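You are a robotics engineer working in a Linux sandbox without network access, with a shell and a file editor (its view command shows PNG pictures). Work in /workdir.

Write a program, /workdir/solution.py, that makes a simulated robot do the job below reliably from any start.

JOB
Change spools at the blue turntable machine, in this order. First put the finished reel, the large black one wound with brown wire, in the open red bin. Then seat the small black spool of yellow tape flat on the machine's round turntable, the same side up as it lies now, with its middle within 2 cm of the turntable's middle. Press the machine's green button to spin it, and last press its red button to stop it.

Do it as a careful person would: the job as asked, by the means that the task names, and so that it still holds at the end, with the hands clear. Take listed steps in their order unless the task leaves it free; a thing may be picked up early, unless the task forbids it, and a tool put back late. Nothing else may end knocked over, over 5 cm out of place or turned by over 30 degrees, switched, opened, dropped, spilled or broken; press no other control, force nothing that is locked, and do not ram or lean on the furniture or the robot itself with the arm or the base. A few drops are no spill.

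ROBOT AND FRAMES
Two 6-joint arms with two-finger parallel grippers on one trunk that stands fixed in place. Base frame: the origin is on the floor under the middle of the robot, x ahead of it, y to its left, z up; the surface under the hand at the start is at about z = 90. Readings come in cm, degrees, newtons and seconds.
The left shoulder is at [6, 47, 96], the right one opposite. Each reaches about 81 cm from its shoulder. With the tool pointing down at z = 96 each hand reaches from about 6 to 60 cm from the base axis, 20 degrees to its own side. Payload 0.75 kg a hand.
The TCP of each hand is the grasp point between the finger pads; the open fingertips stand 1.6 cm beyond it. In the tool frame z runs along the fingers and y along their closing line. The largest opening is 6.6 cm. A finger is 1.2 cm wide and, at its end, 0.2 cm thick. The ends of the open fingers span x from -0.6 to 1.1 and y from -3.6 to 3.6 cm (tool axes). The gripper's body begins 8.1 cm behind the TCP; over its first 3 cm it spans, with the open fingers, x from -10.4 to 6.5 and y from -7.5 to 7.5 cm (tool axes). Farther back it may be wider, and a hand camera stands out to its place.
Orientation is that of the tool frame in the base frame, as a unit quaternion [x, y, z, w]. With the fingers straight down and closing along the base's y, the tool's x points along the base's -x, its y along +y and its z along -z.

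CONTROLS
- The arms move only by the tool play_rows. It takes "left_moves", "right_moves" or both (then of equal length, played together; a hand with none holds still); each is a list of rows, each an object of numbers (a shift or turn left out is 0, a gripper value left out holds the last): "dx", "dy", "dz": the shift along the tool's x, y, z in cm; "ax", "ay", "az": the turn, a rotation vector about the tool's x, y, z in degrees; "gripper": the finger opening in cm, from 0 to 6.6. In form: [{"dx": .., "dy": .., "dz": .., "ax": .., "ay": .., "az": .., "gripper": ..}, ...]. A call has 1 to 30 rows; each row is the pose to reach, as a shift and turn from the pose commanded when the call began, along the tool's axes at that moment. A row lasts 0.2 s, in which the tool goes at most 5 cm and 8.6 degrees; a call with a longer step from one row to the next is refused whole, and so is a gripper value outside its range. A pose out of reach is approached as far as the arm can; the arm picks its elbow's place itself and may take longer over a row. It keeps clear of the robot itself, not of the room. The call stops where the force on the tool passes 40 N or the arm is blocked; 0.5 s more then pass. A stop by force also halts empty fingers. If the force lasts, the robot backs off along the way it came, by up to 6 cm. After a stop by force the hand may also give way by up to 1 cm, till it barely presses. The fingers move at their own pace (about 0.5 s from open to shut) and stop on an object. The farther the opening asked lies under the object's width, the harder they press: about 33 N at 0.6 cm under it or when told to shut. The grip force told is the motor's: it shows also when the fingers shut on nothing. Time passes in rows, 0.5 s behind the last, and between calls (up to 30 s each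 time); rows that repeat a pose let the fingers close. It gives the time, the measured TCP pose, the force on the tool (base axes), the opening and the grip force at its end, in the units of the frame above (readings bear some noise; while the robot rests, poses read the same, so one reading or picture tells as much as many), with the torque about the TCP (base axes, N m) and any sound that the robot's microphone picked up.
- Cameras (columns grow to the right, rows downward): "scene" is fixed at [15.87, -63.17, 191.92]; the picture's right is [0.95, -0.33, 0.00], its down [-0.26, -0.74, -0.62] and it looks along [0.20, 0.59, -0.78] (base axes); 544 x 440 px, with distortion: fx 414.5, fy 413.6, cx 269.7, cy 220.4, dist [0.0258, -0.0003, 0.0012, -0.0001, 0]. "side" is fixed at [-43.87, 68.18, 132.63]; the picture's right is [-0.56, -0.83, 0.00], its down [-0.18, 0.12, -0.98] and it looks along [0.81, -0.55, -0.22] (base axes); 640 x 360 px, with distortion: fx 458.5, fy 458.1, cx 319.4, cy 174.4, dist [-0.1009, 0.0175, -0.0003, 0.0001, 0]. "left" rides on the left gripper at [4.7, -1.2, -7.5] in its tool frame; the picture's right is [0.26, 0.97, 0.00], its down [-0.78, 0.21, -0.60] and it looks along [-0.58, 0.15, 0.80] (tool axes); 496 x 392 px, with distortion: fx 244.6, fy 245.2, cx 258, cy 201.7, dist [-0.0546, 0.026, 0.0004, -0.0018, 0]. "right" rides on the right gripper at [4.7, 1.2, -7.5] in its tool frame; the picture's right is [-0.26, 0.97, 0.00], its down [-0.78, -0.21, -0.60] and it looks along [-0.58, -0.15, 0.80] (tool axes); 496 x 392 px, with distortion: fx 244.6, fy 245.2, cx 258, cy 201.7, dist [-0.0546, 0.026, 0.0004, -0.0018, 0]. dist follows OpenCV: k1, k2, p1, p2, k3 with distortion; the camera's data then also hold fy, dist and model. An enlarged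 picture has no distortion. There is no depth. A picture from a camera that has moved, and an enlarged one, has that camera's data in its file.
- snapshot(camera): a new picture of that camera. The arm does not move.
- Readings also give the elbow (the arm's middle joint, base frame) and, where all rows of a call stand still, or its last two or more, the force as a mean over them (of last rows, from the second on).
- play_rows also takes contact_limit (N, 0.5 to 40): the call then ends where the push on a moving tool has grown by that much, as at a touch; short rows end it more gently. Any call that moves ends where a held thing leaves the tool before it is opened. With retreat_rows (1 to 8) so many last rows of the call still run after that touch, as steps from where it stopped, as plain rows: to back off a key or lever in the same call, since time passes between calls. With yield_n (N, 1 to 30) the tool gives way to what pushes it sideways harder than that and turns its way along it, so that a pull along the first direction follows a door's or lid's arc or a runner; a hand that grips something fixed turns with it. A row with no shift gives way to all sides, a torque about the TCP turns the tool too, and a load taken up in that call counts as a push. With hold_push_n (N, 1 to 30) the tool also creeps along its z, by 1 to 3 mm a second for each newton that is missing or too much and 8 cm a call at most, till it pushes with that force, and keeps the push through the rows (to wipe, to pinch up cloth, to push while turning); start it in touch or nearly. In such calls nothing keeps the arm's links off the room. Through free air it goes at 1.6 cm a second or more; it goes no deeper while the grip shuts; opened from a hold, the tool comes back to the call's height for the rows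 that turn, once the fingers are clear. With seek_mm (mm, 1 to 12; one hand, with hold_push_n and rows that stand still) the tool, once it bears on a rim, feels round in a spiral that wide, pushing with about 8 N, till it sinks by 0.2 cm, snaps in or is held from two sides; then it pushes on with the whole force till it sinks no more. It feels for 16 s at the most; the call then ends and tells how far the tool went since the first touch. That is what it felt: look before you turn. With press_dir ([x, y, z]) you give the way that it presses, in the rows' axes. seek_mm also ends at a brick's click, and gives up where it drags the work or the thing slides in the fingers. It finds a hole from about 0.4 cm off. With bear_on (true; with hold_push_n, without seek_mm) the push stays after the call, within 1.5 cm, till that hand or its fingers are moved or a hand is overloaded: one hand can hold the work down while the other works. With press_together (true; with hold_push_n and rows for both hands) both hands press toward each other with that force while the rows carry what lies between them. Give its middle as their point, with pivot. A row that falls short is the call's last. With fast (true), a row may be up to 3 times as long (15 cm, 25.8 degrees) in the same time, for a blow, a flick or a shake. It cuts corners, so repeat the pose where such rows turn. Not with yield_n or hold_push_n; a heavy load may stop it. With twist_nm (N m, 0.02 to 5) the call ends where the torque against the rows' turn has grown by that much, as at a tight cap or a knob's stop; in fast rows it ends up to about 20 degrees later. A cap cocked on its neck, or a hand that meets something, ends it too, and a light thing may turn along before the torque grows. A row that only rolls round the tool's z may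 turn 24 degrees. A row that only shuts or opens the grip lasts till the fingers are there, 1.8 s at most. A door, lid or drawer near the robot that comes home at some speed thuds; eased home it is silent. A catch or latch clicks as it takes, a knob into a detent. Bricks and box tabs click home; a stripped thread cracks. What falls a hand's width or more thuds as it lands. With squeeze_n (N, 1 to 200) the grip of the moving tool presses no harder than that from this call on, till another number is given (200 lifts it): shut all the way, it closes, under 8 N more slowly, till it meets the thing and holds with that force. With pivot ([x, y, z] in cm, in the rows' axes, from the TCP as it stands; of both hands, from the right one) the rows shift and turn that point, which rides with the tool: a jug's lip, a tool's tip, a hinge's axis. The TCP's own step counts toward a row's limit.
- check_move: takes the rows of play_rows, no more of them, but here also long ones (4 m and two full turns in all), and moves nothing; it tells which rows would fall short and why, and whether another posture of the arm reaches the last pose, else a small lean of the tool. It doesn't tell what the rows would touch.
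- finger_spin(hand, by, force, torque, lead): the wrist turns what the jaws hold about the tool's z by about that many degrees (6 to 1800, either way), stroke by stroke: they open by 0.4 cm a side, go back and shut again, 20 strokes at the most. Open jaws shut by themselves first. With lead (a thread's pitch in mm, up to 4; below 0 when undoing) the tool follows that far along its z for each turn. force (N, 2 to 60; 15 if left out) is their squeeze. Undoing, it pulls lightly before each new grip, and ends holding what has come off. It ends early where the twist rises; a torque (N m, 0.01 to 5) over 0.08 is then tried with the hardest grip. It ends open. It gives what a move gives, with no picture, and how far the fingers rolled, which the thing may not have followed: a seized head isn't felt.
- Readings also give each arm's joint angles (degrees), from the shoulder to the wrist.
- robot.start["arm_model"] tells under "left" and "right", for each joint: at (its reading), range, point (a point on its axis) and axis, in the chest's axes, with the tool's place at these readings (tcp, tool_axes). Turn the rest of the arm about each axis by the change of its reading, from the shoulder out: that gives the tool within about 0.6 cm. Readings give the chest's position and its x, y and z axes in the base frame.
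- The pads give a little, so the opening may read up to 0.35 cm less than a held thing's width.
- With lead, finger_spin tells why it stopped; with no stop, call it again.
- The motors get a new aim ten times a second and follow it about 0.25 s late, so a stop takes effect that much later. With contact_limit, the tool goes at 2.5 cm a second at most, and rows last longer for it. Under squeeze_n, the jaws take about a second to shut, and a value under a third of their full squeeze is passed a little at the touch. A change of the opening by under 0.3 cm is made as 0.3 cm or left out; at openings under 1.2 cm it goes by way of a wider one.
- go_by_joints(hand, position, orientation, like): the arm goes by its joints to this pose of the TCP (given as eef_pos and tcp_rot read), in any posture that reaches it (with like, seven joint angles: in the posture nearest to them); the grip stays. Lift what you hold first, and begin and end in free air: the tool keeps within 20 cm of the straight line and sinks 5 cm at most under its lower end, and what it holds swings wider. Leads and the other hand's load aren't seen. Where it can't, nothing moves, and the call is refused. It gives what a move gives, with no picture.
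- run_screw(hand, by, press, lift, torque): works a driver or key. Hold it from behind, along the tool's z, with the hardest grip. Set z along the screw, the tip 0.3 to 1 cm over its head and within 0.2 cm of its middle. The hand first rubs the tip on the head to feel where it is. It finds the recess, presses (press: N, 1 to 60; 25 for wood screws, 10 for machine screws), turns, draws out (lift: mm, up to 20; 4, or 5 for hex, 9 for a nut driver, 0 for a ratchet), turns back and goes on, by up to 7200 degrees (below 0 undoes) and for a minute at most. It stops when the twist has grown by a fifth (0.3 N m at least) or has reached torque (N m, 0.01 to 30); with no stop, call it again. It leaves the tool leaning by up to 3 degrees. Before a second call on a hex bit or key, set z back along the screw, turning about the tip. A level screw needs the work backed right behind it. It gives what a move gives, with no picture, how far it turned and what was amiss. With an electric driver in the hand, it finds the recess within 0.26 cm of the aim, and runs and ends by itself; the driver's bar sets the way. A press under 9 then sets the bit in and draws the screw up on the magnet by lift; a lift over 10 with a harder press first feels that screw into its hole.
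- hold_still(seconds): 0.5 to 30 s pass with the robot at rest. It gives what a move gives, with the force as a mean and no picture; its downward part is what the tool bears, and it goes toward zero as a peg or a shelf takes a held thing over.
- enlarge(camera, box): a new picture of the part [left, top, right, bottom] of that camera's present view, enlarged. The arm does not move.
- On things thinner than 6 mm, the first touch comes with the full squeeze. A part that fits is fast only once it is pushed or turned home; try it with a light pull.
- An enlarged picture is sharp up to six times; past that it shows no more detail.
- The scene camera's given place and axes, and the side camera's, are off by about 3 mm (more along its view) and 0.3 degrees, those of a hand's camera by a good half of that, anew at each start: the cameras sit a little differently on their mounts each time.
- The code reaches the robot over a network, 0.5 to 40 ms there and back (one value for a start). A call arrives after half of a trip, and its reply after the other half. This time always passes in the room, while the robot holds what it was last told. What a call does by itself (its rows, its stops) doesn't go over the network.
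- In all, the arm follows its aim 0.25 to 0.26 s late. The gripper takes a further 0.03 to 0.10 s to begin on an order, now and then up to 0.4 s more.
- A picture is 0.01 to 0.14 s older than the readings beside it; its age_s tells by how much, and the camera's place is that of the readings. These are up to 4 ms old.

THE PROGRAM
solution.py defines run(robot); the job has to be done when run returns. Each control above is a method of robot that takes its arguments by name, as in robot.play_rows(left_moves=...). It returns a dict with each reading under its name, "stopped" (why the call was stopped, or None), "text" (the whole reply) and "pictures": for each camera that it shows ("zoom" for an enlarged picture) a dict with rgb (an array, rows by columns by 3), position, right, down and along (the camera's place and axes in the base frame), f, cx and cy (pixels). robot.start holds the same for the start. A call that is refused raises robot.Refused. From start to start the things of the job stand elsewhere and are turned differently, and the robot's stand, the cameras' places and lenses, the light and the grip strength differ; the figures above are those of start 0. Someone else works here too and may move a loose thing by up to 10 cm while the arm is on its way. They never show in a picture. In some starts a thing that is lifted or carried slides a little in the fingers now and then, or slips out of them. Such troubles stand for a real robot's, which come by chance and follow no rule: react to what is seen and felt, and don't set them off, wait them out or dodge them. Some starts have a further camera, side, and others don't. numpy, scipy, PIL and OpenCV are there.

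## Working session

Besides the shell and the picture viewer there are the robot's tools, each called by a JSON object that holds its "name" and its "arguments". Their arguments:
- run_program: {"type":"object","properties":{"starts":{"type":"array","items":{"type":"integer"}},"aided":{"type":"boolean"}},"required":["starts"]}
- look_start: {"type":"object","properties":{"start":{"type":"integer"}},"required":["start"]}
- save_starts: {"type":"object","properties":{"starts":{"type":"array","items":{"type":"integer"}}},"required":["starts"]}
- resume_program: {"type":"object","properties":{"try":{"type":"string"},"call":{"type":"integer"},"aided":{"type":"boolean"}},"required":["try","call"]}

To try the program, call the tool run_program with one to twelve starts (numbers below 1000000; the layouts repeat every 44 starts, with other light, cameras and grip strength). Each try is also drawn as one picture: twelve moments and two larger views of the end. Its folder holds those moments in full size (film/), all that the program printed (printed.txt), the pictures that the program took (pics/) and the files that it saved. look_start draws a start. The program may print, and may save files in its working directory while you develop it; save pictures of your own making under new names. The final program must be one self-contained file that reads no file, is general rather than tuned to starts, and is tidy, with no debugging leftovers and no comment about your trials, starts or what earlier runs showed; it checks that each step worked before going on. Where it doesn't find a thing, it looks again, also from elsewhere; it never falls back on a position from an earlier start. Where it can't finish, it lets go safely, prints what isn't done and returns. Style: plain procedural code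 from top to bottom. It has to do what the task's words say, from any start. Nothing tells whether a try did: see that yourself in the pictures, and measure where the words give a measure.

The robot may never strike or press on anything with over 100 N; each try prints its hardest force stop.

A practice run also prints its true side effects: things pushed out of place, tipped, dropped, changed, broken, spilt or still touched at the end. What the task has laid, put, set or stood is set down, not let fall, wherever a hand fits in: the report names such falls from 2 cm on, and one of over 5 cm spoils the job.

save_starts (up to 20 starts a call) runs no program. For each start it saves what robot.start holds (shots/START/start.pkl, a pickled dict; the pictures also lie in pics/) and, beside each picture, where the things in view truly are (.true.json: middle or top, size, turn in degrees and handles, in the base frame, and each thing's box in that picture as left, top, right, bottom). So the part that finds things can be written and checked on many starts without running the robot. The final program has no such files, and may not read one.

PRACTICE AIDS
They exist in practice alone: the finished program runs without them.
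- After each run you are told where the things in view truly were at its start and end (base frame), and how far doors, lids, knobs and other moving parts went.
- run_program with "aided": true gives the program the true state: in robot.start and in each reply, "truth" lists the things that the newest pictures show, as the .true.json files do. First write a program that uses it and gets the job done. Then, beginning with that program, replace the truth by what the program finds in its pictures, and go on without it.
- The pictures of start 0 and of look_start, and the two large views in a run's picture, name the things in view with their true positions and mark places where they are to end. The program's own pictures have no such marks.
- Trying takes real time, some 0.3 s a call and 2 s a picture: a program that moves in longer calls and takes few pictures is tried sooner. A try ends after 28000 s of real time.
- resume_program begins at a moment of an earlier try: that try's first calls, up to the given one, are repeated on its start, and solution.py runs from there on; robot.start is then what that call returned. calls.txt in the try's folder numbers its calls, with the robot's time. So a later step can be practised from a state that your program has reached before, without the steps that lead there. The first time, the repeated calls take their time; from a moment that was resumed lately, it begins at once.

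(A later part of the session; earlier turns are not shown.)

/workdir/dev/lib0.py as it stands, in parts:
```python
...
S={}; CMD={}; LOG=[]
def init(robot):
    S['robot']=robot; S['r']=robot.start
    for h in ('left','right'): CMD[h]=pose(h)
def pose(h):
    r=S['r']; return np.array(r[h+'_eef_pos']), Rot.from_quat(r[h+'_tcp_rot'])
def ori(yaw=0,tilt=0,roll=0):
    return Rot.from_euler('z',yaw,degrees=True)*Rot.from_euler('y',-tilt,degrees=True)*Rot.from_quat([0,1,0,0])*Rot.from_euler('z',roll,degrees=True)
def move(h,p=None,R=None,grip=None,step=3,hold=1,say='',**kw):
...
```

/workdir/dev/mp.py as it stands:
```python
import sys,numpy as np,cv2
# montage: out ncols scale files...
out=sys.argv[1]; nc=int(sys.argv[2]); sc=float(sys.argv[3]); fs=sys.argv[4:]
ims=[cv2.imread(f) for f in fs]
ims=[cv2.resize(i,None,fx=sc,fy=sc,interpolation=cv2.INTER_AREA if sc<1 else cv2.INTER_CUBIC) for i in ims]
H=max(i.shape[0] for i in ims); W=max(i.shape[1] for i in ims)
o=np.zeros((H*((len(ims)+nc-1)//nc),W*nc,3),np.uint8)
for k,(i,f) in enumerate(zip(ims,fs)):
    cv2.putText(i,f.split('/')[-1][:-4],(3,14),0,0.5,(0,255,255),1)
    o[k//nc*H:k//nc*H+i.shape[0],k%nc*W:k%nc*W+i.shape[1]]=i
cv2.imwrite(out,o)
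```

{"name": "run_program", "arguments": {"starts": [0], "aided": true}}

```text
start 0: the program ran to its end; ended at 37 s after 42 calls; force stops 0; side effects: none; picture: runs/004_start0/film.png
truly, at the start (base frame, cm): welding wire reel middle [38.9, -23.1, 93.0], turned -127.0 degrees; finished parts bin middle [55.1, -42.0, 93.7], turned -110.0 degrees; label tape middle [37.6, -4.4, 91.4], turned -126.0 degrees; wheel balancer table top top [60.0, 35.0, 101.7], turned -90.0 degrees; wheel balancer start button middle [31.2, 21.4, 95.0], slid to -0.0 (shut 0.0, open 0.4); wheel balancer stop button middle [31.2, 16.6, 95.0], slid to -0.0 (shut 0.0, open 0.4); wheel balancer table middle [60.0, 35.0, 101.1], turned to 0.0 degrees (shut 0.0, open 360.0); aero bench drawer middle [43.3, -30.0, 77.3], slid to 0.0 (shut 0.0, open 35.1)
truly, at the end (base frame, cm): welding wire reel middle [38.6, -23.2, 93.0], turned -127.0 degrees; finished parts bin middle [55.1, -42.0, 93.7], turned -110.0 degrees; label tape middle [37.6, -4.4, 91.4], turned -126.0 degrees; wheel balancer table top top [60.0, 35.0, 101.7], turned -90.0 degrees; wheel balancer start button middle [31.2, 21.4, 95.0], slid to -0.0 (shut 0.0, open 0.4); wheel balancer stop button middle [31.2, 16.6, 95.0], slid to -0.0 (shut 0.0, open 0.4); aero bench drawer middle [43.3, -30.0, 77.3], slid to 0.0 (shut 0.0, open 35.1); cordless inflator middle [75.0, -24.2, 100.0], turned -90.0 degrees; wheel balancer table middle [60.0, 35.0, 101.1], turned to 0.0 degrees (shut 0.0, open 360.0)
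truly, parts that move: wheel balancer start button slides from 0 (shut) to 4 (open) mm: -0 at the start, -0 to -0 on the way, -0 at the end; wheel balancer stop button slides from 0 (shut) to 4 (open) mm: -0 at the start, -0 to -0 on the way, -0 at the end; wheel balancer table turns from 0 (shut) to 360 (open) degrees: 0 at the start, 0 to 0 on the way, 0 at the end; aero bench drawer slides from 0 (shut) to 351 (open) mm: 0 at the start, 0 to 0 on the way, 0 at the end

  fix right cmd [ 38.97 -26.33  99.64] at [ 38.8  -26.4   98.84] e [-0.17 -0.07 -0.8 ] [0.5 0.8 0. ] F [1.0, 2.0, -9.5] w 5.59 0.1 
  fix right cmd [ 39.07 -26.13  99.8 ] at [ 38.9  -26.32  99.15] e [-0.17 -0.19 -0.65] [0.6 0.6 0.1] F [-1.0, -2.5, -7.7] w 5.59 0.0 
   TRUTH [('welding', [38.6, -23.2, 93.0], -127.0, 0), ('finishe', [55.1, -42.0, 93.7], -110.0, 0), ('label t', [37.6, -4.4, 91.4], -126.0, 0)]
one finger in right cmd [ 39.07 -26.13  95.3 ] at [ 39.   -26.25  99.09] e [-0.07 -0.12  3.79] [0.9 0.2 0.1] F [8.7, 4.9, 5.0] w 5.59 0.0 stopped in row 3 (right hand): the force on the tool changed by as much as was asked; the commanded pose now lies on the row's line, as far along as the tool got
   TEXT ["stopped in row 3 (right hand): the force on the tool changed by as much as was asked; the commanded pose now lies on the row's line, as far along as the tool got"]
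   TRUTH [('welding', [38.6, -23.2, 93.0], -127.0, 0), ('finishe', [55.1, -42.0, 93.7], -110.0, 0), ('label t', [37.6, -4.4, 91.4], -126.0, 0)]
shut right cmd [ 39.   -26.25  99.09] at [ 38.96 -26.2   98.91] e [-0.04  0.05 -0.18] [ 0.1  0.  -0. ] F [10.4, 5.6, 3.9] w 0.0 18.8 
   TRUTH [('welding', [38.6, -23.2, 93.0], -127.0, 0), ('finishe', [55.1, -42.0, 93.7], -110.0, 0), ('label t', [37.6, -4.4, 91.4], -126.0, 0)]
lift right cmd [ 39.   -26.25 109.09] at [ 38.89 -26.3  108.54] e [-0.11 -0.05 -0.55] [-0.1  0.2  0.2] F [-4.5, -1.6, -9.3] w 0.0 18.1 
   TRUTH [('welding', [38.6, -23.2, 93.0], -127.0, 0), ('finishe', [55.1, -42.0, 93.7], -110.0, 0), ('label t', [37.6, -4.4, 91.4], -126.0, 0)]
time: 37.4
left_eef_pos: [25.89, 13.24, 117.27]
left_tcp_rot: [0.0, 1.0, 0.005, -0.001]
left_ft_force: [-0.6, 0.8, 0.1]
left_mean force: [0.17, -0.27, 0.14]
left_torque: [-0.02, -0.01, 0.01]
left_gripper_width: 6.6
left_finger_force: 0.1
left_joint angles: [59.6, 12.9, 0.0, 50.6, -0.2, 117.0, 59.4]
left_elbow: [12.31, 36.2, 123.91]
right_eef_pos: [38.93, -26.28, 108.66]
right_tcp_rot: [-0.002, 1.0, 0.008, -0.003]
right_ft_force: [-1.3, -0.6, -7.0]
right_mean force: [-3.05, -1.91, -8.0]
right_torque: [0.11, -0.29, 0.03]
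right_gripper_width: 0.0
right_finger_force: 18.4
right_joint angles: [31.7, 5.9, 0.0, 77.6, 1.0, 96.3, 31.4]
right_elbow: [13.7, -42.3, 125.21]
chest position: [0.01, 0.0, 96.01]
chest axes: [[1.0, 0.0, 0.0], [0.0, 1.0, 0.0], [0.0, 0.0, 1.0]]
   TRUTH [('welding', [38.6, -23.2, 93.0], -127.0, 0), ('finishe', [55.1, -42.0, 93.7], -110.0, 0), ('label t', [37.6, -4.4, 91.4], -126.0, 0)]
```

```bash
cd /workdir; grep -v -e TEXT -e '^left_' -e '^right_' runs/004_start0/printed.txt | cut -c1-175 | head -40;  P=runs/004_start0/pics; python3 dev/mp.py v/a.png 4 0.75 $(ls $P/*.png | grep -v 000_ | head -12)
```

```text
   TRUTH [('welding', [38.9, -23.1, 93.0], -127.0, 0), ('finishe', [55.1, -42.0, 93.7], -110.0, 0), ('label t', [37.6, -4.4, 91.4], -126.0, 0)]
 right cmd [ 41.9 -23.1 100. ] at [ 41.68 -23.5   99.81] e [-0.22 -0.4  -0.19] [-0.5  0.3  0. ] F [-13.2, -10.2, -3.8] w 0.0 26.0 
  fix right cmd [ 42.12 -22.7  100.19] at [ 42.12 -23.08 100.03] e [ 0.   -0.38 -0.16] [-0.2  0.1  0. ] F [-15.2, -10.4, -6.5] w 0.0 25.9 
  fix right cmd [ 41.9  -22.72 100.16] at [ 42.02 -22.92 100.03] e [ 0.12 -0.2  -0.13] [-0.2  0.1  0. ] F [-0.3, -1.3, 1.1] w 0.0 26.0 
  fix right cmd [ 41.78 -22.9  100.13] at [ 41.93 -22.96  99.87] e [ 0.15 -0.06 -0.26] [-0.3  0.3  0. ] F [8.4, 5.2, 6.4] w 0.0 26.3 
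   TRUTH [('welding', [38.9, -23.1, 93.0], -127.0, 0), ('finishe', [55.1, -42.0, 93.7], -110.0, 0), ('label t', [37.6, -4.4, 91.4], -126.0, 0)]
on flange right cmd [ 41.78 -22.9   95.13] at [ 41.74 -23.08  97.7 ] e [-0.04 -0.18  2.57] [-0.2  0.   0. ] F [-11.3, -7.9, -6.4] w 0.0 25.2 stopped in row 12 (right hand): th
 right cmd [ 38.9 -23.1  99. ] at [ 39.34 -22.88  98.25] e [ 0.44  0.22 -0.75] [-1.   0.9  0.1] F [15.9, 9.9, 0.7] w 0.0 26.0 
  fix right cmd [ 38.46 -23.32  99.75] at [ 38.85 -23.12  99.07] e [ 0.39  0.2  -0.68] [-1.   0.9  0. ] F [15.9, 10.4, 1.7] w 0.0 26.4 
   TRUTH [('welding', [38.8, -23.1, 93.0], -127.0, 0), ('finishe', [55.1, -42.0, 93.7], -110.0, 0), ('label t', [37.6, -4.4, 91.4], -126.0, 0)]
in hole right cmd [ 38.46 -23.32  93.75] at [ 38.65 -23.21  96.6 ] e [0.19 0.11 2.85] [-0.5  0.1  0.1] F [-5.3, -4.3, -4.8] w 0.0 25.1 stopped in row 14 (right hand): the forc
   TRUTH [('welding', [38.7, -23.2, 93.0], -127.0, 0), ('finishe', [55.1, -42.0, 93.7], -110.0, 0), ('label t', [37.6, -4.4, 91.4], -126.0, 0)]
 right cmd [ 38.65 -23.21 101.6 ] at [ 38.63 -23.28 100.5 ] e [-0.02 -0.07 -1.1 ] [-0.9  1.4 -0.1] F [-0.1, -0.3, -10.0] w 0.0 25.9 
 right cmd [ 38.9 -23.1 102. ] at [ 38.81 -23.15 101.18] e [-0.09 -0.05 -0.82] [-0.7  1.  -0.1] F [-3.8, -2.6, -8.8] w 0.0 25.8 
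 right cmd [ 37.6  -4.4 102. ] at [ 37.59  -4.52 102.18] e [-0.01 -0.12  0.18] [-0.1 -0.3 -0.5] F [-17.8, -23.4, -10.8] w 0.0 26.3 
 right cmd [37.6 -4.4 96. ] at [37.67 -4.38 94.56] e [ 0.07  0.02 -1.44] [-1.6  0.8 -0.3] F [18.7, 25.5, 4.7] w 0.0 25.2 
  fix right cmd [37.53 -4.42 97.44] at [37.58 -4.51 95.55] e [ 0.05 -0.09 -1.89] [-1.9  1.  -0.3] F [-1.8, -5.1, -9.1] w 0.0 26.2 
  fix right cmd [37.55 -4.31 97.89] at [37.64 -4.43 96.43] e [ 0.09 -0.12 -1.46] [-1.5  0.7 -0.3] F [-4.7, -7.2, -8.7] w 0.0 25.8 
  fix right cmd [37.51 -4.28 97.46] at [37.65 -4.3  96.46] e [ 0.14 -0.02 -1.  ] [-1.3  0.5 -0.2] F [10.1, 13.1, 2.2] w 0.0 25.8 
   TRUTH [('welding', [38.6, -23.2, 93.0], -127.0, 0), ('finishe', [55.1, -42.0, 93.7], -110.0, 0), ('label t', [37.6, -4.4, 91.4], -126.0, 0)]
in tape hole right cmd [37.51 -4.28 93.46] at [37.67 -4.24 96.01] e [0.16 0.04 2.55] [-1.3  0.5 -0.2] F [13.0, 17.0, 5.4] w 0.0 26.3 stopped in row 1 (right hand): the force o
   TRUTH [('welding', [38.6, -23.2, 93.0], -127.0, 0), ('finishe', [55.1, -42.0, 93.7], -110.0, 0), ('label t', [37.6, -4.4, 91.4], -126.0, 0)]
 right cmd [ 37.6  -4.4 102. ] at [ 37.39  -4.41 101.61] e [-0.21 -0.01 -0.39] [0.1 0.  0.2] F [-9.1, -10.8, -10.2] w 0.0 26.2 
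 right cmd [ 38.9 -23.1 102. ] at [ 38.85 -23.15 101.68] e [-0.05 -0.05 -0.32] [0.5 0.5 0.5] F [14.9, 11.0, 4.9] w 5.59 0.1 
 right cmd [ 38.9 -26.2  99. ] at [ 38.79 -25.97  98.64] e [-0.11  0.23 -0.36] [0.7 0.5 0. ] F [15.3, 10.4, 3.9] w 5.59 0.1 
  fix right cmd [ 39.01 -26.43  99.36] at [ 38.94 -26.3   98.72] e [-0.07  0.13 -0.64] [0.7 0.5 0. ] F [6.9, 5.3, -4.7] w 5.59 0.0 
  fix right cmd [ 38.97 -26.33  99.64] at [ 38.8  -26.4   98.84] e [-0.17 -0.07 -0.8 ] [0.5 0.8 0. ] F [1.0, 2.0, -9.5] w 5.59 0.1 
  fix right cmd [ 39.07 -26.13  99.8 ] at [ 38.9  -26.32  99.15] e [-0.17 -0.19 -0.65] [0.6 0.6 0.1] F [-1.0, -2.5, -7.7] w 5.59 0.0 
   TRUTH [('welding', [38.6, -23.2, 93.0], -127.0, 0), ('finishe', [55.1, -42.0, 93.7], -110.0, 0), ('label t', [37.6, -4.4, 91.4], -126.0, 0)]
one finger in right cmd [ 39.07 -26.13  95.3 ] at [ 39.   -26.25  99.09] e [-0.07 -0.12  3.79] [0.9 0.2 0.1] F [8.7, 4.9, 5.0] w 5.59 0.0 stopped in row 3 (right hand): the fo
   TRUTH [('welding', [38.6, -23.2, 93.0], -127.0, 0), ('finishe', [55.1, -42.0, 93.7], -110.0, 0), ('label t', [37.6, -4.4, 91.4], -126.0, 0)]
shut right cmd [ 39.   -26.25  99.09] at [ 38.96 -26.2   98.91] e [-0.04  0.05 -0.18] [ 0.1  0.  -0. ] F [10.4, 5.6, 3.9] w 0.0 18.8 
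   TRUTH [('welding', [38.6, -23.2, 93.0], -127.0, 0), ('finishe', [55.1, -42.0, 93.7], -110.0, 0), ('label t', [37.6, -4.4, 91.4], -126.0, 0)]
lift right cmd [ 39.   -26.25 109.09] at [ 38.89 -26.3  108.54] e [-0.11 -0.05 -0.55] [-0.1  0.2  0.2] F [-4.5, -1.6, -9.3] w 0.0 18.1 
   TRUTH [('welding', [38.6, -23.2, 93.0], -127.0, 0), ('finishe', [55.1, -42.0, 93.7], -110.0, 0), ('label t', [37.6, -4.4, 91.4], -126.0, 0)]
time: 37.4
chest position: [0.01, 0.0, 96.01]
chest axes: [[1.0, 0.0, 0.0], [0.0, 1.0, 0.0], [0.0, 0.0, 1.0]]
   TRUTH [('welding', [38.6, -23.2, 93.0], -127.0, 0), ('finishe', [55.1, -42.0, 93.7], -110.0, 0), ('label t', [37.6, -4.4, 91.4], -126.0, 0)]
```

View /workdir/v/a.png

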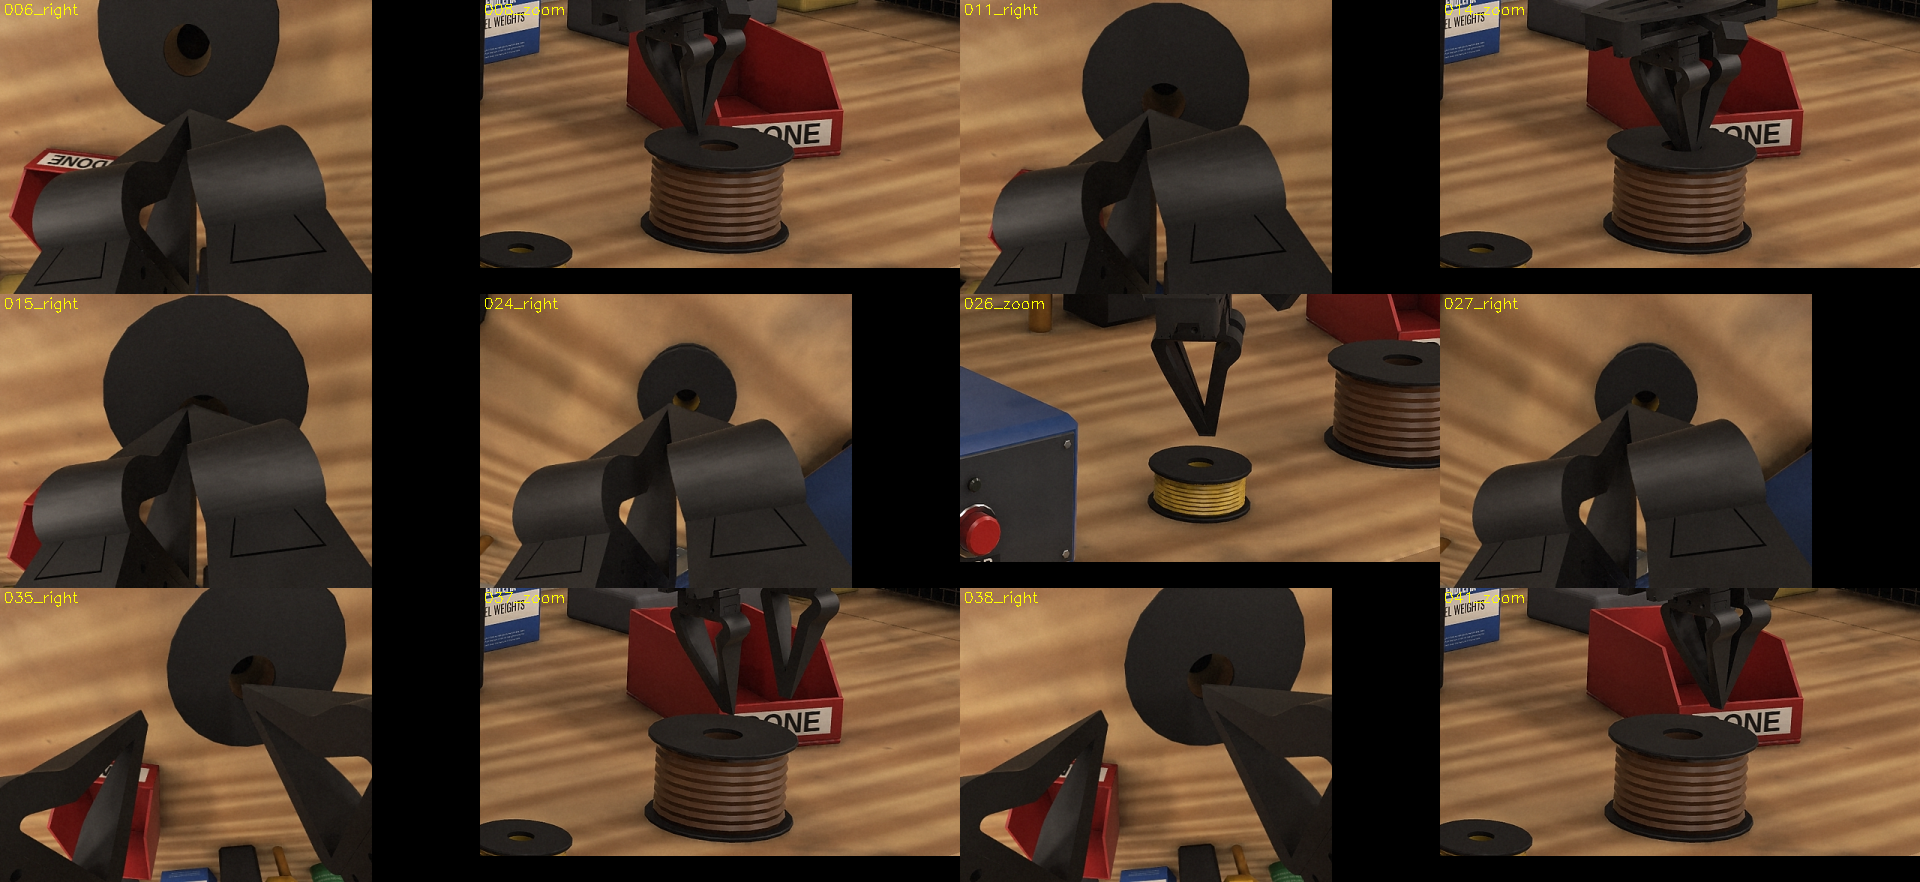

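```bash
cd /workdir; cat >> dev/lib0.py <<'E'
SH={'left':np.array([6,47,96.]),'right':np.array([6,-47,96.])}
L1,L2,L3=30.59,30.0,20.0
RY90=Rot.from_euler('y',90,degrees=True)
def ik(h,p,R):
    w=np.array(p)-L3*R.apply([0,0,1])-SH[h]; d=np.linalg.norm(w)
    if d>L1+L2: return None
    a=np.arctan2(w[1],w[0]); e=np.arcsin(w[2]/d)
    e1=e+np.arccos((L1*L1+d*d-L2*L2)/(2*L1*d)); e2=e-np.arccos((L2*L2+d*d-L1*L1)/(2*L2*d))
    Rf=Rot.from_euler('ZY',[a,-e2])
    q=(Rf.inv()*R*RY90.inv()).as_euler('XYX')
    return np.degrees(np.r_[a,np.pi/2-e1,e1-e2,q])
def fk(h,q):
    a,s,b=np.radians(q[:3]); e1=np.pi/2-s; e2=e1-b
    w=SH[h]+(L1*np.cos(e1)+L2*np.cos(e2))*np.array([np.cos(a),np.sin(a),0])+[0,0,L1*np.sin(e1)+L2*np.sin(e2)]
    R=Rot.from_euler('ZY',[a,-e2])*Rot.from_euler('XYX',q[3:],degrees=True)*RY90
    return w+L3*R.apply([0,0,1]),R
E
cat > dev/e2.py <<'E'
def run(robot):
    init(robot); h='right'
    move(h,[50,-15,112],ori(35,35))
    move(h,[52,-12,106],ori(35,35))
    q0=ik(h,*CMD[h]); print(q0)
    def go(q,say,hold=0):
        p,R=fk(h,q); r=move(h,p,R,hold=hold,say='#')
        print(say,'cmd',q-q0,'meas',ik(h,*pose(h))-q0,'F',r[h+'_ft_force'],r[h+'_torque'])
    for j in range(6):
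        for d in [1,1.2,1.4,1.5,1.4,1.2,1.0,0.8,0.6,0.3,0,-1,-2,-1.7,-1.4,-1.1,-0.8,0]:
            q=q0.copy(); q[j]+=d*(1 if j<3 else 2); go(q,'J%d'%j)
    for i in range(4):
        S['r']=robot.hold_still(seconds=3); print('HOLD',ik(h,*pose(h))-q0)
    pickle.dump(LOG,open('log.pkl','wb'))
E
cat dev/lib0.py dev/e2.py > solution.py
```

```text
(no output)
```

{"name": "run_program", "arguments": {"starts": [0], "aided": true}}

```text
start 0: the program ran to its end; ended at 97 s after 114 calls; force stops 0; side effects: none; picture: runs/005_start0/film.png
truly, at the start (base frame, cm): welding wire reel middle [38.9, -23.1, 93.0], turned -127.0 degrees; finished parts bin middle [55.1, -42.0, 93.7], turned -110.0 degrees; label tape middle [37.6, -4.4, 91.4], turned -126.0 degrees; wheel balancer table top top [60.0, 35.0, 101.7], turned -90.0 degrees; wheel balancer start button middle [31.2, 21.4, 95.0], slid to -0.0 (shut 0.0, open 0.4); wheel balancer stop button middle [31.2, 16.6, 95.0], slid to -0.0 (shut 0.0, open 0.4); wheel balancer table middle [60.0, 35.0, 101.1], turned to 0.0 degrees (shut 0.0, open 360.0); aero bench drawer middle [43.3, -30.0, 77.3], slid to 0.0 (shut 0.0, open 35.1)
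truly, at the end (base frame, cm): welding wire reel middle [38.9, -23.1, 93.0], turned -127.0 degrees; finished parts bin middle [55.1, -42.0, 93.7], turned -110.0 degrees; label tape middle [37.6, -4.4, 91.4], turned -126.0 degrees; wheel balancer table top top [60.0, 35.0, 101.7], turned -90.0 degrees; wheel balancer start button middle [31.2, 21.4, 95.0], slid to -0.0 (shut 0.0, open 0.4); wheel balancer stop button middle [31.2, 16.6, 95.0], slid to -0.0 (shut 0.0, open 0.4); cordless inflator middle [75.0, -24.2, 100.0], turned -90.0 degrees; aero bench drawer middle [43.3, -30.0, 77.3], slid to 0.0 (shut 0.0, open 35.1); flow paint can middle [86.6, -9.2, 99.8], turned -72.0 degrees; wheel balancer table middle [60.0, 35.0, 101.1], turned to 0.0 degrees (shut 0.0, open 360.0)
truly, parts that move: wheel balancer start button slides from 0 (shut) to 4 (open) mm: -0 at the start, -0 to -0 on the way, -0 at the end; wheel balancer stop button slides from 0 (shut) to 4 (open) mm: -0 at the start, -0 to -0 on the way, -0 at the end; wheel balancer table turns from 0 (shut) to 360 (open) degrees: 0 at the start, 0 to 0 on the way, 0 at the end; aero bench drawer slides from 0 (shut) to 351 (open) mm: 0 at the start, 0 to 0 on the way, 0 at the end
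-5.1, -3.2, -2.0] w 6.6 0.0 
J5 cmd [0.  0.  0.  0.  0.  1.2] meas [ 0.1   0.68 -0.43 -0.28  0.56  1.61] F [-5.1, -3.2, -2.0] [-0.05, -0.05, -0.04]
# right cmd [ 52. -12. 106.] at [ 52.05 -11.93 105.52] e [ 0.05  0.07 -0.48] [-0.6  0.5 -0. ] F [-0.3, 0.0, 2.0] w 6.6 0.1 
J5 cmd [0.  0.  0.  0.  0.  0.6] meas [ 0.11  0.67 -0.41 -0.29  0.51  0.75] F [-0.3, 0.0, 2.0] [-0.13, 0.08, -0.06]
# right cmd [ 52. -12. 106.] at [ 52.05 -11.93 105.52] e [ 0.05  0.07 -0.48] [-0.5  0.6 -0.2] F [0.1, -0.2, 1.0] w 6.6 0.1 
J5 cmd [0. 0. 0. 0. 0. 0.] meas [ 0.11  0.69 -0.45 -0.28  0.56  0.36] F [0.1, -0.2, 1.0] [-0.12, 0.08, -0.03]
# right cmd [ 52. -12. 106.] at [ 52.1  -11.99 105.48] e [ 0.1   0.01 -0.52] [-0.6  0.5 -0.5] F [-6.5, -6.1, -2.6] w 6.6 0.0 
J5 cmd [ 0.  0.  0.  0.  0. -2.] meas [ 0.1   0.68 -0.34 -0.51  0.44 -1.36] F [-6.5, -6.1, -2.6] [0.27, -0.16, -0.02]
# right cmd [ 52. -12. 106.] at [ 52.03 -12.   105.45] e [ 0.03 -0.   -0.55] [-0.6  0.8 -0.4] F [-8.4, -7.0, -4.5] w 6.6 0.1 
J5 cmd [ 0.  0.  0.  0.  0. -4.] meas [ 0.06  0.69 -0.39 -0.26  0.7  -3.49] F [-8.4, -7.0, -4.5] [0.26, -0.28, 0.01]
# right cmd [ 52. -12. 106.] at [ 52.11 -11.9  105.54] e [ 0.11  0.1  -0.46] [-0.7  0.2  0.1] F [6.5, 5.4, 6.2] w 6.6 0.1 
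J5 cmd [ 0.   0.   0.   0.   0.  -3.4] meas [ 0.15  0.68 -0.37 -0.48  0.26 -3.36] F [6.5, 5.4, 6.2] [-0.26, 0.35, 0.03]
# right cmd [ 52. -12. 106.] at [ 52.13 -11.93 105.51] e [ 0.13  0.07 -0.49] [-0.9  0.2  0.1] F [0.4, -0.4, -0.1] w 6.6 0.0 
J5 cmd [ 0.   0.   0.   0.   0.  -2.8] meas [ 0.16  0.76 -0.49 -0.62  0.43 -2.79] F [0.4, -0.4, -0.1] [0.29, -0.23, 0.04]
# right cmd [ 52. -12. 106.] at [ 52.13 -11.92 105.51] e [ 0.13  0.08 -0.49] [-0.9  0.1  0.4] F [3.6, 2.8, 4.9] w 6.6 0.0 
J5 cmd [ 0.   0.   0.   0.   0.  -2.2] meas [ 0.11  0.73 -0.43 -0.43  0.33 -2.62] F [3.6, 2.8, 4.9] [-0.35, 0.26, 0.01]
# right cmd [ 52. -12. 106.] at [ 52.11 -11.92 105.49] e [ 0.11  0.08 -0.51] [-0.8  0.2  0.1] F [-7.8, -5.0, -4.4] w 6.6 0.1 
J5 cmd [ 0.   0.   0.   0.   0.  -1.6] meas [ 0.14  0.72 -0.38 -0.49  0.32 -1.58] F [-7.8, -5.0, -4.4] [0.15, -0.37, 0.07]
# right cmd [ 52. -12. 106.] at [ 52.12 -11.95 105.49] e [ 0.12  0.05 -0.51] [-0.9  0.2  0. ] F [-7.1, -6.3, -5.0] w 6.6 0.1 
J5 cmd [0. 0. 0. 0. 0. 0.] meas [ 0.16  0.72 -0.4  -0.65  0.39  0.14] F [-7.1, -6.3, -5.0] [0.28, -0.19, 0.03]
HOLD [ 0.18  0.75 -0.48 -0.66  0.44  0.16]
HOLD [ 0.18  0.77 -0.53 -0.67  0.47  0.17]
HOLD [ 0.19  0.78 -0.53 -0.67  0.46  0.19]
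HOLD [ 0.2   0.79 -0.53 -0.68  0.45  0.2 ]
```

```bash
cd /workdir; R=$(ls -d runs/* | tail -1); ls $R; grep -v '^#' $R/printed.txt | python3 -c "
import sys,re
for l in sys.stdin:
    if l.startswith('J'):
        j=int(l[1]); g=[x.replace(',',' ').split() for x in re.findall(r'\[(.*?)\]',l)]
        print(l[:2],g[0][j],'|',' '.join(g[1]),'|',' '.join(g[2]))
    else: print(l.strip()[:200])
"
```

```text
calls.txt
film
film.png
log.pkl
pics
printed.txt
solution.py
right cmd [ 50. -15. 112.] at [ 49.89 -15.21 111.68] e [-0.11 -0.21 -0.32] [-0.8  0.5 -0.2] F [-14.9, -11.9, -8.6] w 6.6 0.1
right cmd [ 52. -12. 106.] at [ 52.12 -12.22 106.28] e [ 0.12 -0.22  0.28] [-0.2 -0.1  0.1] F [2.5, 1.6, 7.3] w 6.6 0.0
[37.83 32.3  56.7  -1.95 56.05  3.41]
J0 1. | 0.84 -0.08 -0.24 -0.49 0.38 0.2 | 4.0 2.2 6.2
J0 1.2 | 1.1 -0.02 -0.17 -0.46 0.21 0.19 | 4.0 1.8 7.2
J0 1.4 | 1.31 -0.03 -0.17 -0.48 0.35 0.18 | 0.2 -0.1 3.9
J0 1.5 | 1.48 -0.03 -0.08 -0.54 0.24 0.22 | -4.8 -5.4 -0.1
J0 1.4 | 1.5 -0.04 -0.06 -0.56 0.22 0.24 | -6.6 -5.1 -0.9
J0 1.2 | 1.47 -0.02 -0.09 -0.49 0.33 0.19 | -9.4 -8.2 -3.8
J0 1. | 1.29 0.08 -0.28 -0.45 0.47 -0.12 | -10.2 -7.6 -2.3
J0 0.8 | 1.22 0.06 -0.2 -0.69 0.51 0.03 | -13.3 -8.9 -4.7
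J0 0.6 | 0.93 0.11 -0.23 -0.58 0.46 -0.06 | -1.9 -1.2 2.9
J0 0.3 | 0.57 0.07 -0.13 -0.38 0.26 -0.09 | 1.5 1.1 5.0
J0 0. | 0.33 0.12 -0.08 -0.47 0.35 -0.15 | -14.1 -10.3 -7.1
J0 -1. | -0.68 0.19 -0.11 -0.46 0.37 0.09 | -12.9 -9.5 -5.2
J0 -2. | -1.8 0.2 -0.15 -0.17 0.43 -0.1 | -9.7 -5.4 -2.7
J0 -1.7 | -1.81 0.22 -0.18 -0.16 0.44 -0.11 | -8.1 -6.6 -0.8
J0 -1.4 | -1.33 0.27 -0.23 -0.73 0.41 0.39 | -7.0 -7.2 -2.6
J0 -1.1 | -1.32 0.2 -0.1 -0.41 0.29 0.07 | -10.2 -7.8 -2.4
J0 -0.8 | -0.85 0.32 -0.35 -0.47 0.48 0.29 | -11.6 -9.3 -5.0
J0 0. | -0.2 0.32 -0.35 -0.24 0.48 0.11 | -12.1 -10.1 -5.1
J1 1. | -0.09 1.03 -0.38 -0.33 0.24 -0.04 | -0.9 -0.9 4.8
J1 1.2 | -0.03 1.51 -0.35 -0.35 0.73 -0.02 | -16.9 -13.2 -8.2
J1 1.4 | -0. 1.65 -0.45 -0.32 0.8 0.01 | -10.9 -9.3 -3.4
J1 1.5 | 0. 1.72 -0.55 -0.33 0.84 0.01 | -6.0 -5.6 0.9
J1 1.4 | 0.01 1.73 -0.57 -0.33 0.85 0.02 | -0.2 0.6 3.4
J1 1.2 | -0.02 1.74 -0.56 -0.31 0.83 -0.02 | -2.5 -2.8 1.5
J1 1. | 0.06 1.79 -0.68 -0.61 0.88 0.03 | 0.2 -1.6 0.1
J1 0.8 | 0.01 1.71 -0.51 -0.42 0.48 -0.1 | 1.5 1.4 1.9
J1 0.6 | 0.01 1.73 -0.54 -0.43 0.48 -0.09 | 0.6 -0.6 -0.2
J1 0.3 | 0.04 1.67 -0.45 -0.52 0.59 -0.04 | -8.0 -6.8 -7.2
J1 0. | 0.07 1.7 -0.54 -0.42 0.75 0.11 | -1.1 -2.5 -3.7
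J1 -1. | 0.08 1.23 -0.27 -0.56 0.23 0.1 | 19.9 14.4 6.1
J1 -2. | 0.12 0.19 -0.22 -0.54 0.31 0.15 | 14.3 8.9 0.0
J1 -1.7 | 0.14 0.22 -0.3 -0.55 0.36 0.17 | 15.8 12.2 5.3
J1 -1.4 | 0.13 0.19 -0.15 -0.47 0.19 0.26 | 6.4 6.4 -0.5
J1 -1.1 | 0.13 0.2 -0.22 -0.47 0.53 0.17 | -2.9 -1.6 -4.5
J1 -0.8 | 0.13 0.2 -0.24 -0.47 0.55 0.17 | -1.3 -1.7 -1.7
J1 0. | 0.07 0.12 -0.05 -0.56 0.11 0.11 | 2.3 0.6 4.1
J2 1. | 0.09 0.26 0.44 -0.49 0.35 0.08 | 4.9 2.7 5.7
J2 1.2 | 0.12 0.25 0.83 -0.47 0.07 0.12 | 5.2 2.5 7.7
J2 1.4 | 0.09 0.29 0.73 -0.24 0.33 0.04 | -7.2 -4.8 -0.1
J2 1.5 | 0.07 0.3 0.88 -0.18 0.28 0.01 | 4.5 4.6 6.4
J2 1.4 | 0.07 0.26 0.98 -0.18 0.2 0.01 | 3.2 1.6 4.5
J2 1.2 | 0.15 0.34 0.89 -0.35 0.64 0.17 | -10.7 -9.0 -5.4
J2 1. | 0.09 0.27 1.01 -0.43 0.62 0.14 | -5.5 -6.0 -0.4
J2 0.8 | 0.14 0.29 0.94 -0.55 0.44 0.19 | -8.1 -6.1 -2.7
J2 0.6 | 0.12 0.26 0.72 -0.5 0.45 0.15 | -16.4 -12.6 -8.3
J2 0.3 | 0.09 0.32 0.4 -0.39 0.53 0.04 | -10.3 -9.2 -3.9
J2 0. | 0.11 0.3 -0.06 -0.4 0.63 0.01 | -16.5 -11.9 -7.6
J2 -1. | 0.15 0.29 -0.79 -0.64 0.55 0.16 | -14.2 -12.4 -7.1
J2 -2. | 0.12 0.35 -2.44 -0.65 0.74 0.21 | -15.9 -12.7 -9.6
J2 -1.7 | 0.12 0.33 -2.4 -0.53 0.68 0.18 | -0.4 -1.7 3.1
J2 -1.4 | 0.07 0.37 -2.41 -0.46 0.66 0. | 4.3 2.3 7.2
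J2 -1.1 | 0.12 0.47 -2.26 -0.37 0.75 0.06 | 4.6 3.8 6.6
J2 -0.8 | 0.12 0.46 -1.54 -0.45 0.55 0.14 | 0.8 -0.1 2.7
J2 0. | 0.12 0.38 -0.99 -0.41 0.56 0.17 | 4.5 2.9 5.1
J3 2. | 0.16 0.38 -0.96 0.88 0.69 0.26 | 4.7 2.5 6.4
J3 2.4 | 0.16 0.44 -0.82 1.42 0.67 0.37 | 0.6 0.9 2.9
J3 2.8 | 0.13 0.46 -0.8 1.9 0.71 0.2 | 2.5 2.0 3.6
J3 3. | 0.17 0.5 -0.85 2.16 0.87 0.31 | 1.1 1.1 3.4
J3 2.8 | 0.17 0.5 -0.81 2.16 0.83 0.31 | 1.2 0.8 4.8
J3 2.4 | 0.24 0.48 -0.72 1.58 0.69 0.4 | 3.7 3.2 5.6
J3 2. | 0.17 0.5 -0.64 1.46 0.68 0.14 | 5.4 3.7 7.4
J3 1.6 | 0.16 0.49 -0.57 1.46 0.63 0.13 | 6.5 4.6 7.0
J3 1.2 | 0.16 0.51 -0.6 1.05 0.65 0.25 | -6.3 -4.7 -2.3
J3 0.6 | 0.15 0.55 -0.62 0.27 0.54 0.2 | 6.8 4.9 7.0
J3 0. | 0.16 0.42 -0.36 -0.16 0.33 0.23 | -6.4 -5.1 -1.6
J3 -2. | 0.14 0.43 -0.3 -2.14 0.07 0.24 | -2.8 -2.7 -0.3
J3 -4. | 0.13 0.53 -0.4 -4.19 0.34 0.22 | 1.7 1.8 1.9
J3 -3.4 | 0.22 0.51 -0.31 -4.59 0.26 0.55 | 0.9 1.7 3.3
J3 -2.8 | 0.16 0.53 -0.34 -3.59 0.31 0.33 | 4.5 3.4 4.7
J3 -2.2 | 0.22 0.51 -0.33 -3.04 0.6 0.48 | -0.2 0.9 1.7
J3 -1.6 | 0.16 0.58 -0.48 -2.04 0.72 0.28 | -13.0 -9.7 -6.6
J3 0. | 0.19 0.55 -0.42 -0.83 0.62 0.34 | -4.8 -4.1 -1.4
J4 2. | 0.13 0.57 -0.48 -0.49 2.33 0.16 | -5.1 -5.1 -1.3
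J4 2.4 | 0.17 0.55 -0.41 -0.58 2.81 0.26 | -11.4 -8.1 -5.7
J4 2.8 | 0.17 0.57 -0.47 -0.57 3.23 0.28 | -6.6 -5.0 -2.4
J4 3. | 0.17 0.57 -0.47 -0.57 3.23 0.28 | -5.0 -5.1 -1.8
J4 2.8 | 0.17 0.57 -0.47 -0.57 3.23 0.28 | -4.4 -4.3 -2.0
J4 2.4 | 0.15 0.58 -0.45 -0.49 2.68 0.22 | 3.0 3.4 3.8
J4 2. | 0.15 0.62 -0.54 -0.53 3. 0.25 | -0.1 -0.3 2.5
J4 1.6 | 0.19 0.57 -0.41 -0.72 2.58 0.44 | -4.1 -3.9 1.0
J4 1.2 | 0.17 0.61 -0.41 -0.5 1.6 0.19 | 7.7 6.4 6.3
J4 0.6 | 0.19 0.63 -0.41 -0.57 1.2 0.32 | 2.0 1.7 3.5
J4 0. | 0.18 0.62 -0.39 -0.52 0.91 0.27 | -2.3 -1.2 1.1
J4 -2. | 0.15 0.63 -0.36 -0.4 -1.49 0.27 | 6.9 5.0 6.4
J4 -4. | 0.14 0.61 -0.28 -0.52 -3.31 0.16 | -0.7 -1.3 1.6
J4 -3.4 | 0.2 0.62 -0.26 -0.66 -3.45 0.39 | -0.9 -0.1 1.2
J4 -2.8 | 0.13 0.59 -0.21 -0.42 -2.74 0.17 | -1.1 -0.8 -0.9
J4 -2.2 | 0.17 0.63 -0.26 -0.6 -2.03 0.33 | -6.1 -4.9 -4.3
J4 -1.6 | 0.15 0.65 -0.29 -0.53 -1.55 0.32 | -1.1 -1.0 0.9
J4 0. | 0.19 0.58 -0.16 -0.65 -0.14 0.39 | 0.6 0.4 0.0
J5 2. | 0.17 0.63 -0.28 -0.47 0.25 1.86 | -3.7 -0.7 -0.6
J5 2.4 | 0.13 0.59 -0.24 -0.31 0.43 2.03 | -9.7 -6.9 -4.6
J5 2.8 | 0.12 0.67 -0.41 -0.26 0.59 2.38 | -1.1 0.0 1.6
J5 3. | 0.11 0.63 -0.32 -0.21 0.48 2.58 | -1.4 -0.6 2.0
J5 2.8 | 0.11 0.63 -0.32 -0.21 0.48 2.58 | -1.0 0.3 1.7
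J5 2.4 | 0.13 0.6 -0.26 -0.4 0.4 2.66 | -9.7 -8.2 -6.6
J5 2. | 0.12 0.65 -0.38 -0.34 0.5 2.14 | -5.3 -3.4 -1.7
J5 1.6 | 0.11 0.66 -0.41 -0.29 0.55 1.62 | -4.8 -3.1 -0.8
J5 1.2 | 0.1 0.68 -0.43 -0.28 0.56 1.61 | -5.1 -3.2 -2.0
J5 0.6 | 0.11 0.67 -0.41 -0.29 0.51 0.75 | -0.3 0.0 2.0
J5 0. | 0.11 0.69 -0.45 -0.28 0.56 0.36 | 0.1 -0.2 1.0
J5 -2. | 0.1 0.68 -0.34 -0.51 0.44 -1.36 | -6.5 -6.1 -2.6
J5 -4. | 0.06 0.69 -0.39 -0.26 0.7 -3.49 | -8.4 -7.0 -4.5
J5 -3.4 | 0.15 0.68 -0.37 -0.48 0.26 -3.36 | 6.5 5.4 6.2
J5 -2.8 | 0.16 0.76 -0.49 -0.62 0.43 -2.79 | 0.4 -0.4 -0.1
J5 -2.2 | 0.11 0.73 -0.43 -0.43 0.33 -2.62 | 3.6 2.8 4.9
J5 -1.6 | 0.14 0.72 -0.38 -0.49 0.32 -1.58 | -7.8 -5.0 -4.4
J5 0. | 0.16 0.72 -0.4 -0.65 0.39 0.14 | -7.1 -6.3 -5.0
HOLD [ 0.18  0.75 -0.48 -0.66  0.44  0.16]
HOLD [ 0.18  0.77 -0.53 -0.67  0.47  0.17]
HOLD [ 0.19  0.78 -0.53 -0.67  0.46  0.19]
HOLD [ 0.2   0.79 -0.53 -0.68  0.45  0.2 ]
```

```bash
cd /workdir; cat > dev/ov.py <<'E'
import json,cv2,numpy as np
def load(p):
    c=json.load(open(p+'.json')); c={k:(np.array(v) if isinstance(v,list) else v) for k,v in c.items()}
    c['rgb']=cv2.imread(p+'.png')[:,:,::-1].copy(); return c
def project(c,P):
    d=np.asarray(P,float)-c['position']; z=d@c['along']; x=d@c['right']/z; y=d@c['down']/z
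    if 'dist' in c:
        k1,k2,p1,p2,k3=c['dist']; r2=x*x+y*y; g=1+r2*(k1+r2*(k2+r2*k3))
        x,y=x*g+2*p1*x*y+p2*(r2+2*x*x),y*g+p1*(r2+2*y*y)+2*p2*x*y
    return np.stack([c['cx']+c['f']*x,c['cy']+c.get('fy',c['f'])*y],-1)
def circ(C,r,n=90):
    a=np.linspace(0,2*np.pi,n); return np.array(C)+np.c_[r*np.cos(a),r*np.sin(a),0*a]
def draw(c,curves,box,sc,off=(0,0),gamma=0.6):
    im=(255*(c['rgb'][box[1]:box[3],box[0]:box[2],::-1]/255.)**gamma).astype(np.uint8)
    im=cv2.resize(im,None,fx=sc,fy=sc,interpolation=cv2.INTER_CUBIC)
    for P in curves:
        for u in (project(c,P)+off-box[:2]+0.5)*sc-0.5: cv2.circle(im,(int(round(u[0])),int(round(u[1]))),1,(0,255,0),-1)
    return im
E
cat > dev/m1.py <<'E'
import sys; sys.path.insert(0,'dev')
from ov import *
P='runs/003_start0/pics/'
def spool(x,y,R,H,t,rw,rh): return [circ([x,y,90+z],r) for z,r in [(H,R),(H-t,R),(0,R),(t,R),(t,rw),(H,rh)]]
a=draw(load(P+'005_zoom'),spool(38.9,-23.1,5,6,.3,4.45,1.35),np.array([235,100,405,250]),5,off=(0,0))
b=draw(load(P+'006_zoom'),spool(37.6,-4.4,3.2,2.8,.25,2.85,.85),np.array([235,100,405,250]),5)
c=draw(load(P+'001_zoom'),spool(38.9,-23.1,5,6,.3,4.45,1.35),np.array([160,100,373,288]),4)[:750,:850]
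d=draw(load(P+'002_zoom'),spool(37.6,-4.4,3.2,2.8,.25,2.85,.85),np.array([160,120,373,308]),4)[:750,:850]
cv2.imwrite('v/a.png',np.vstack([np.hstack([a,b]),np.hstack([c,d])]))
E
python3 dev/m1.py
```

```text
(no output)
```

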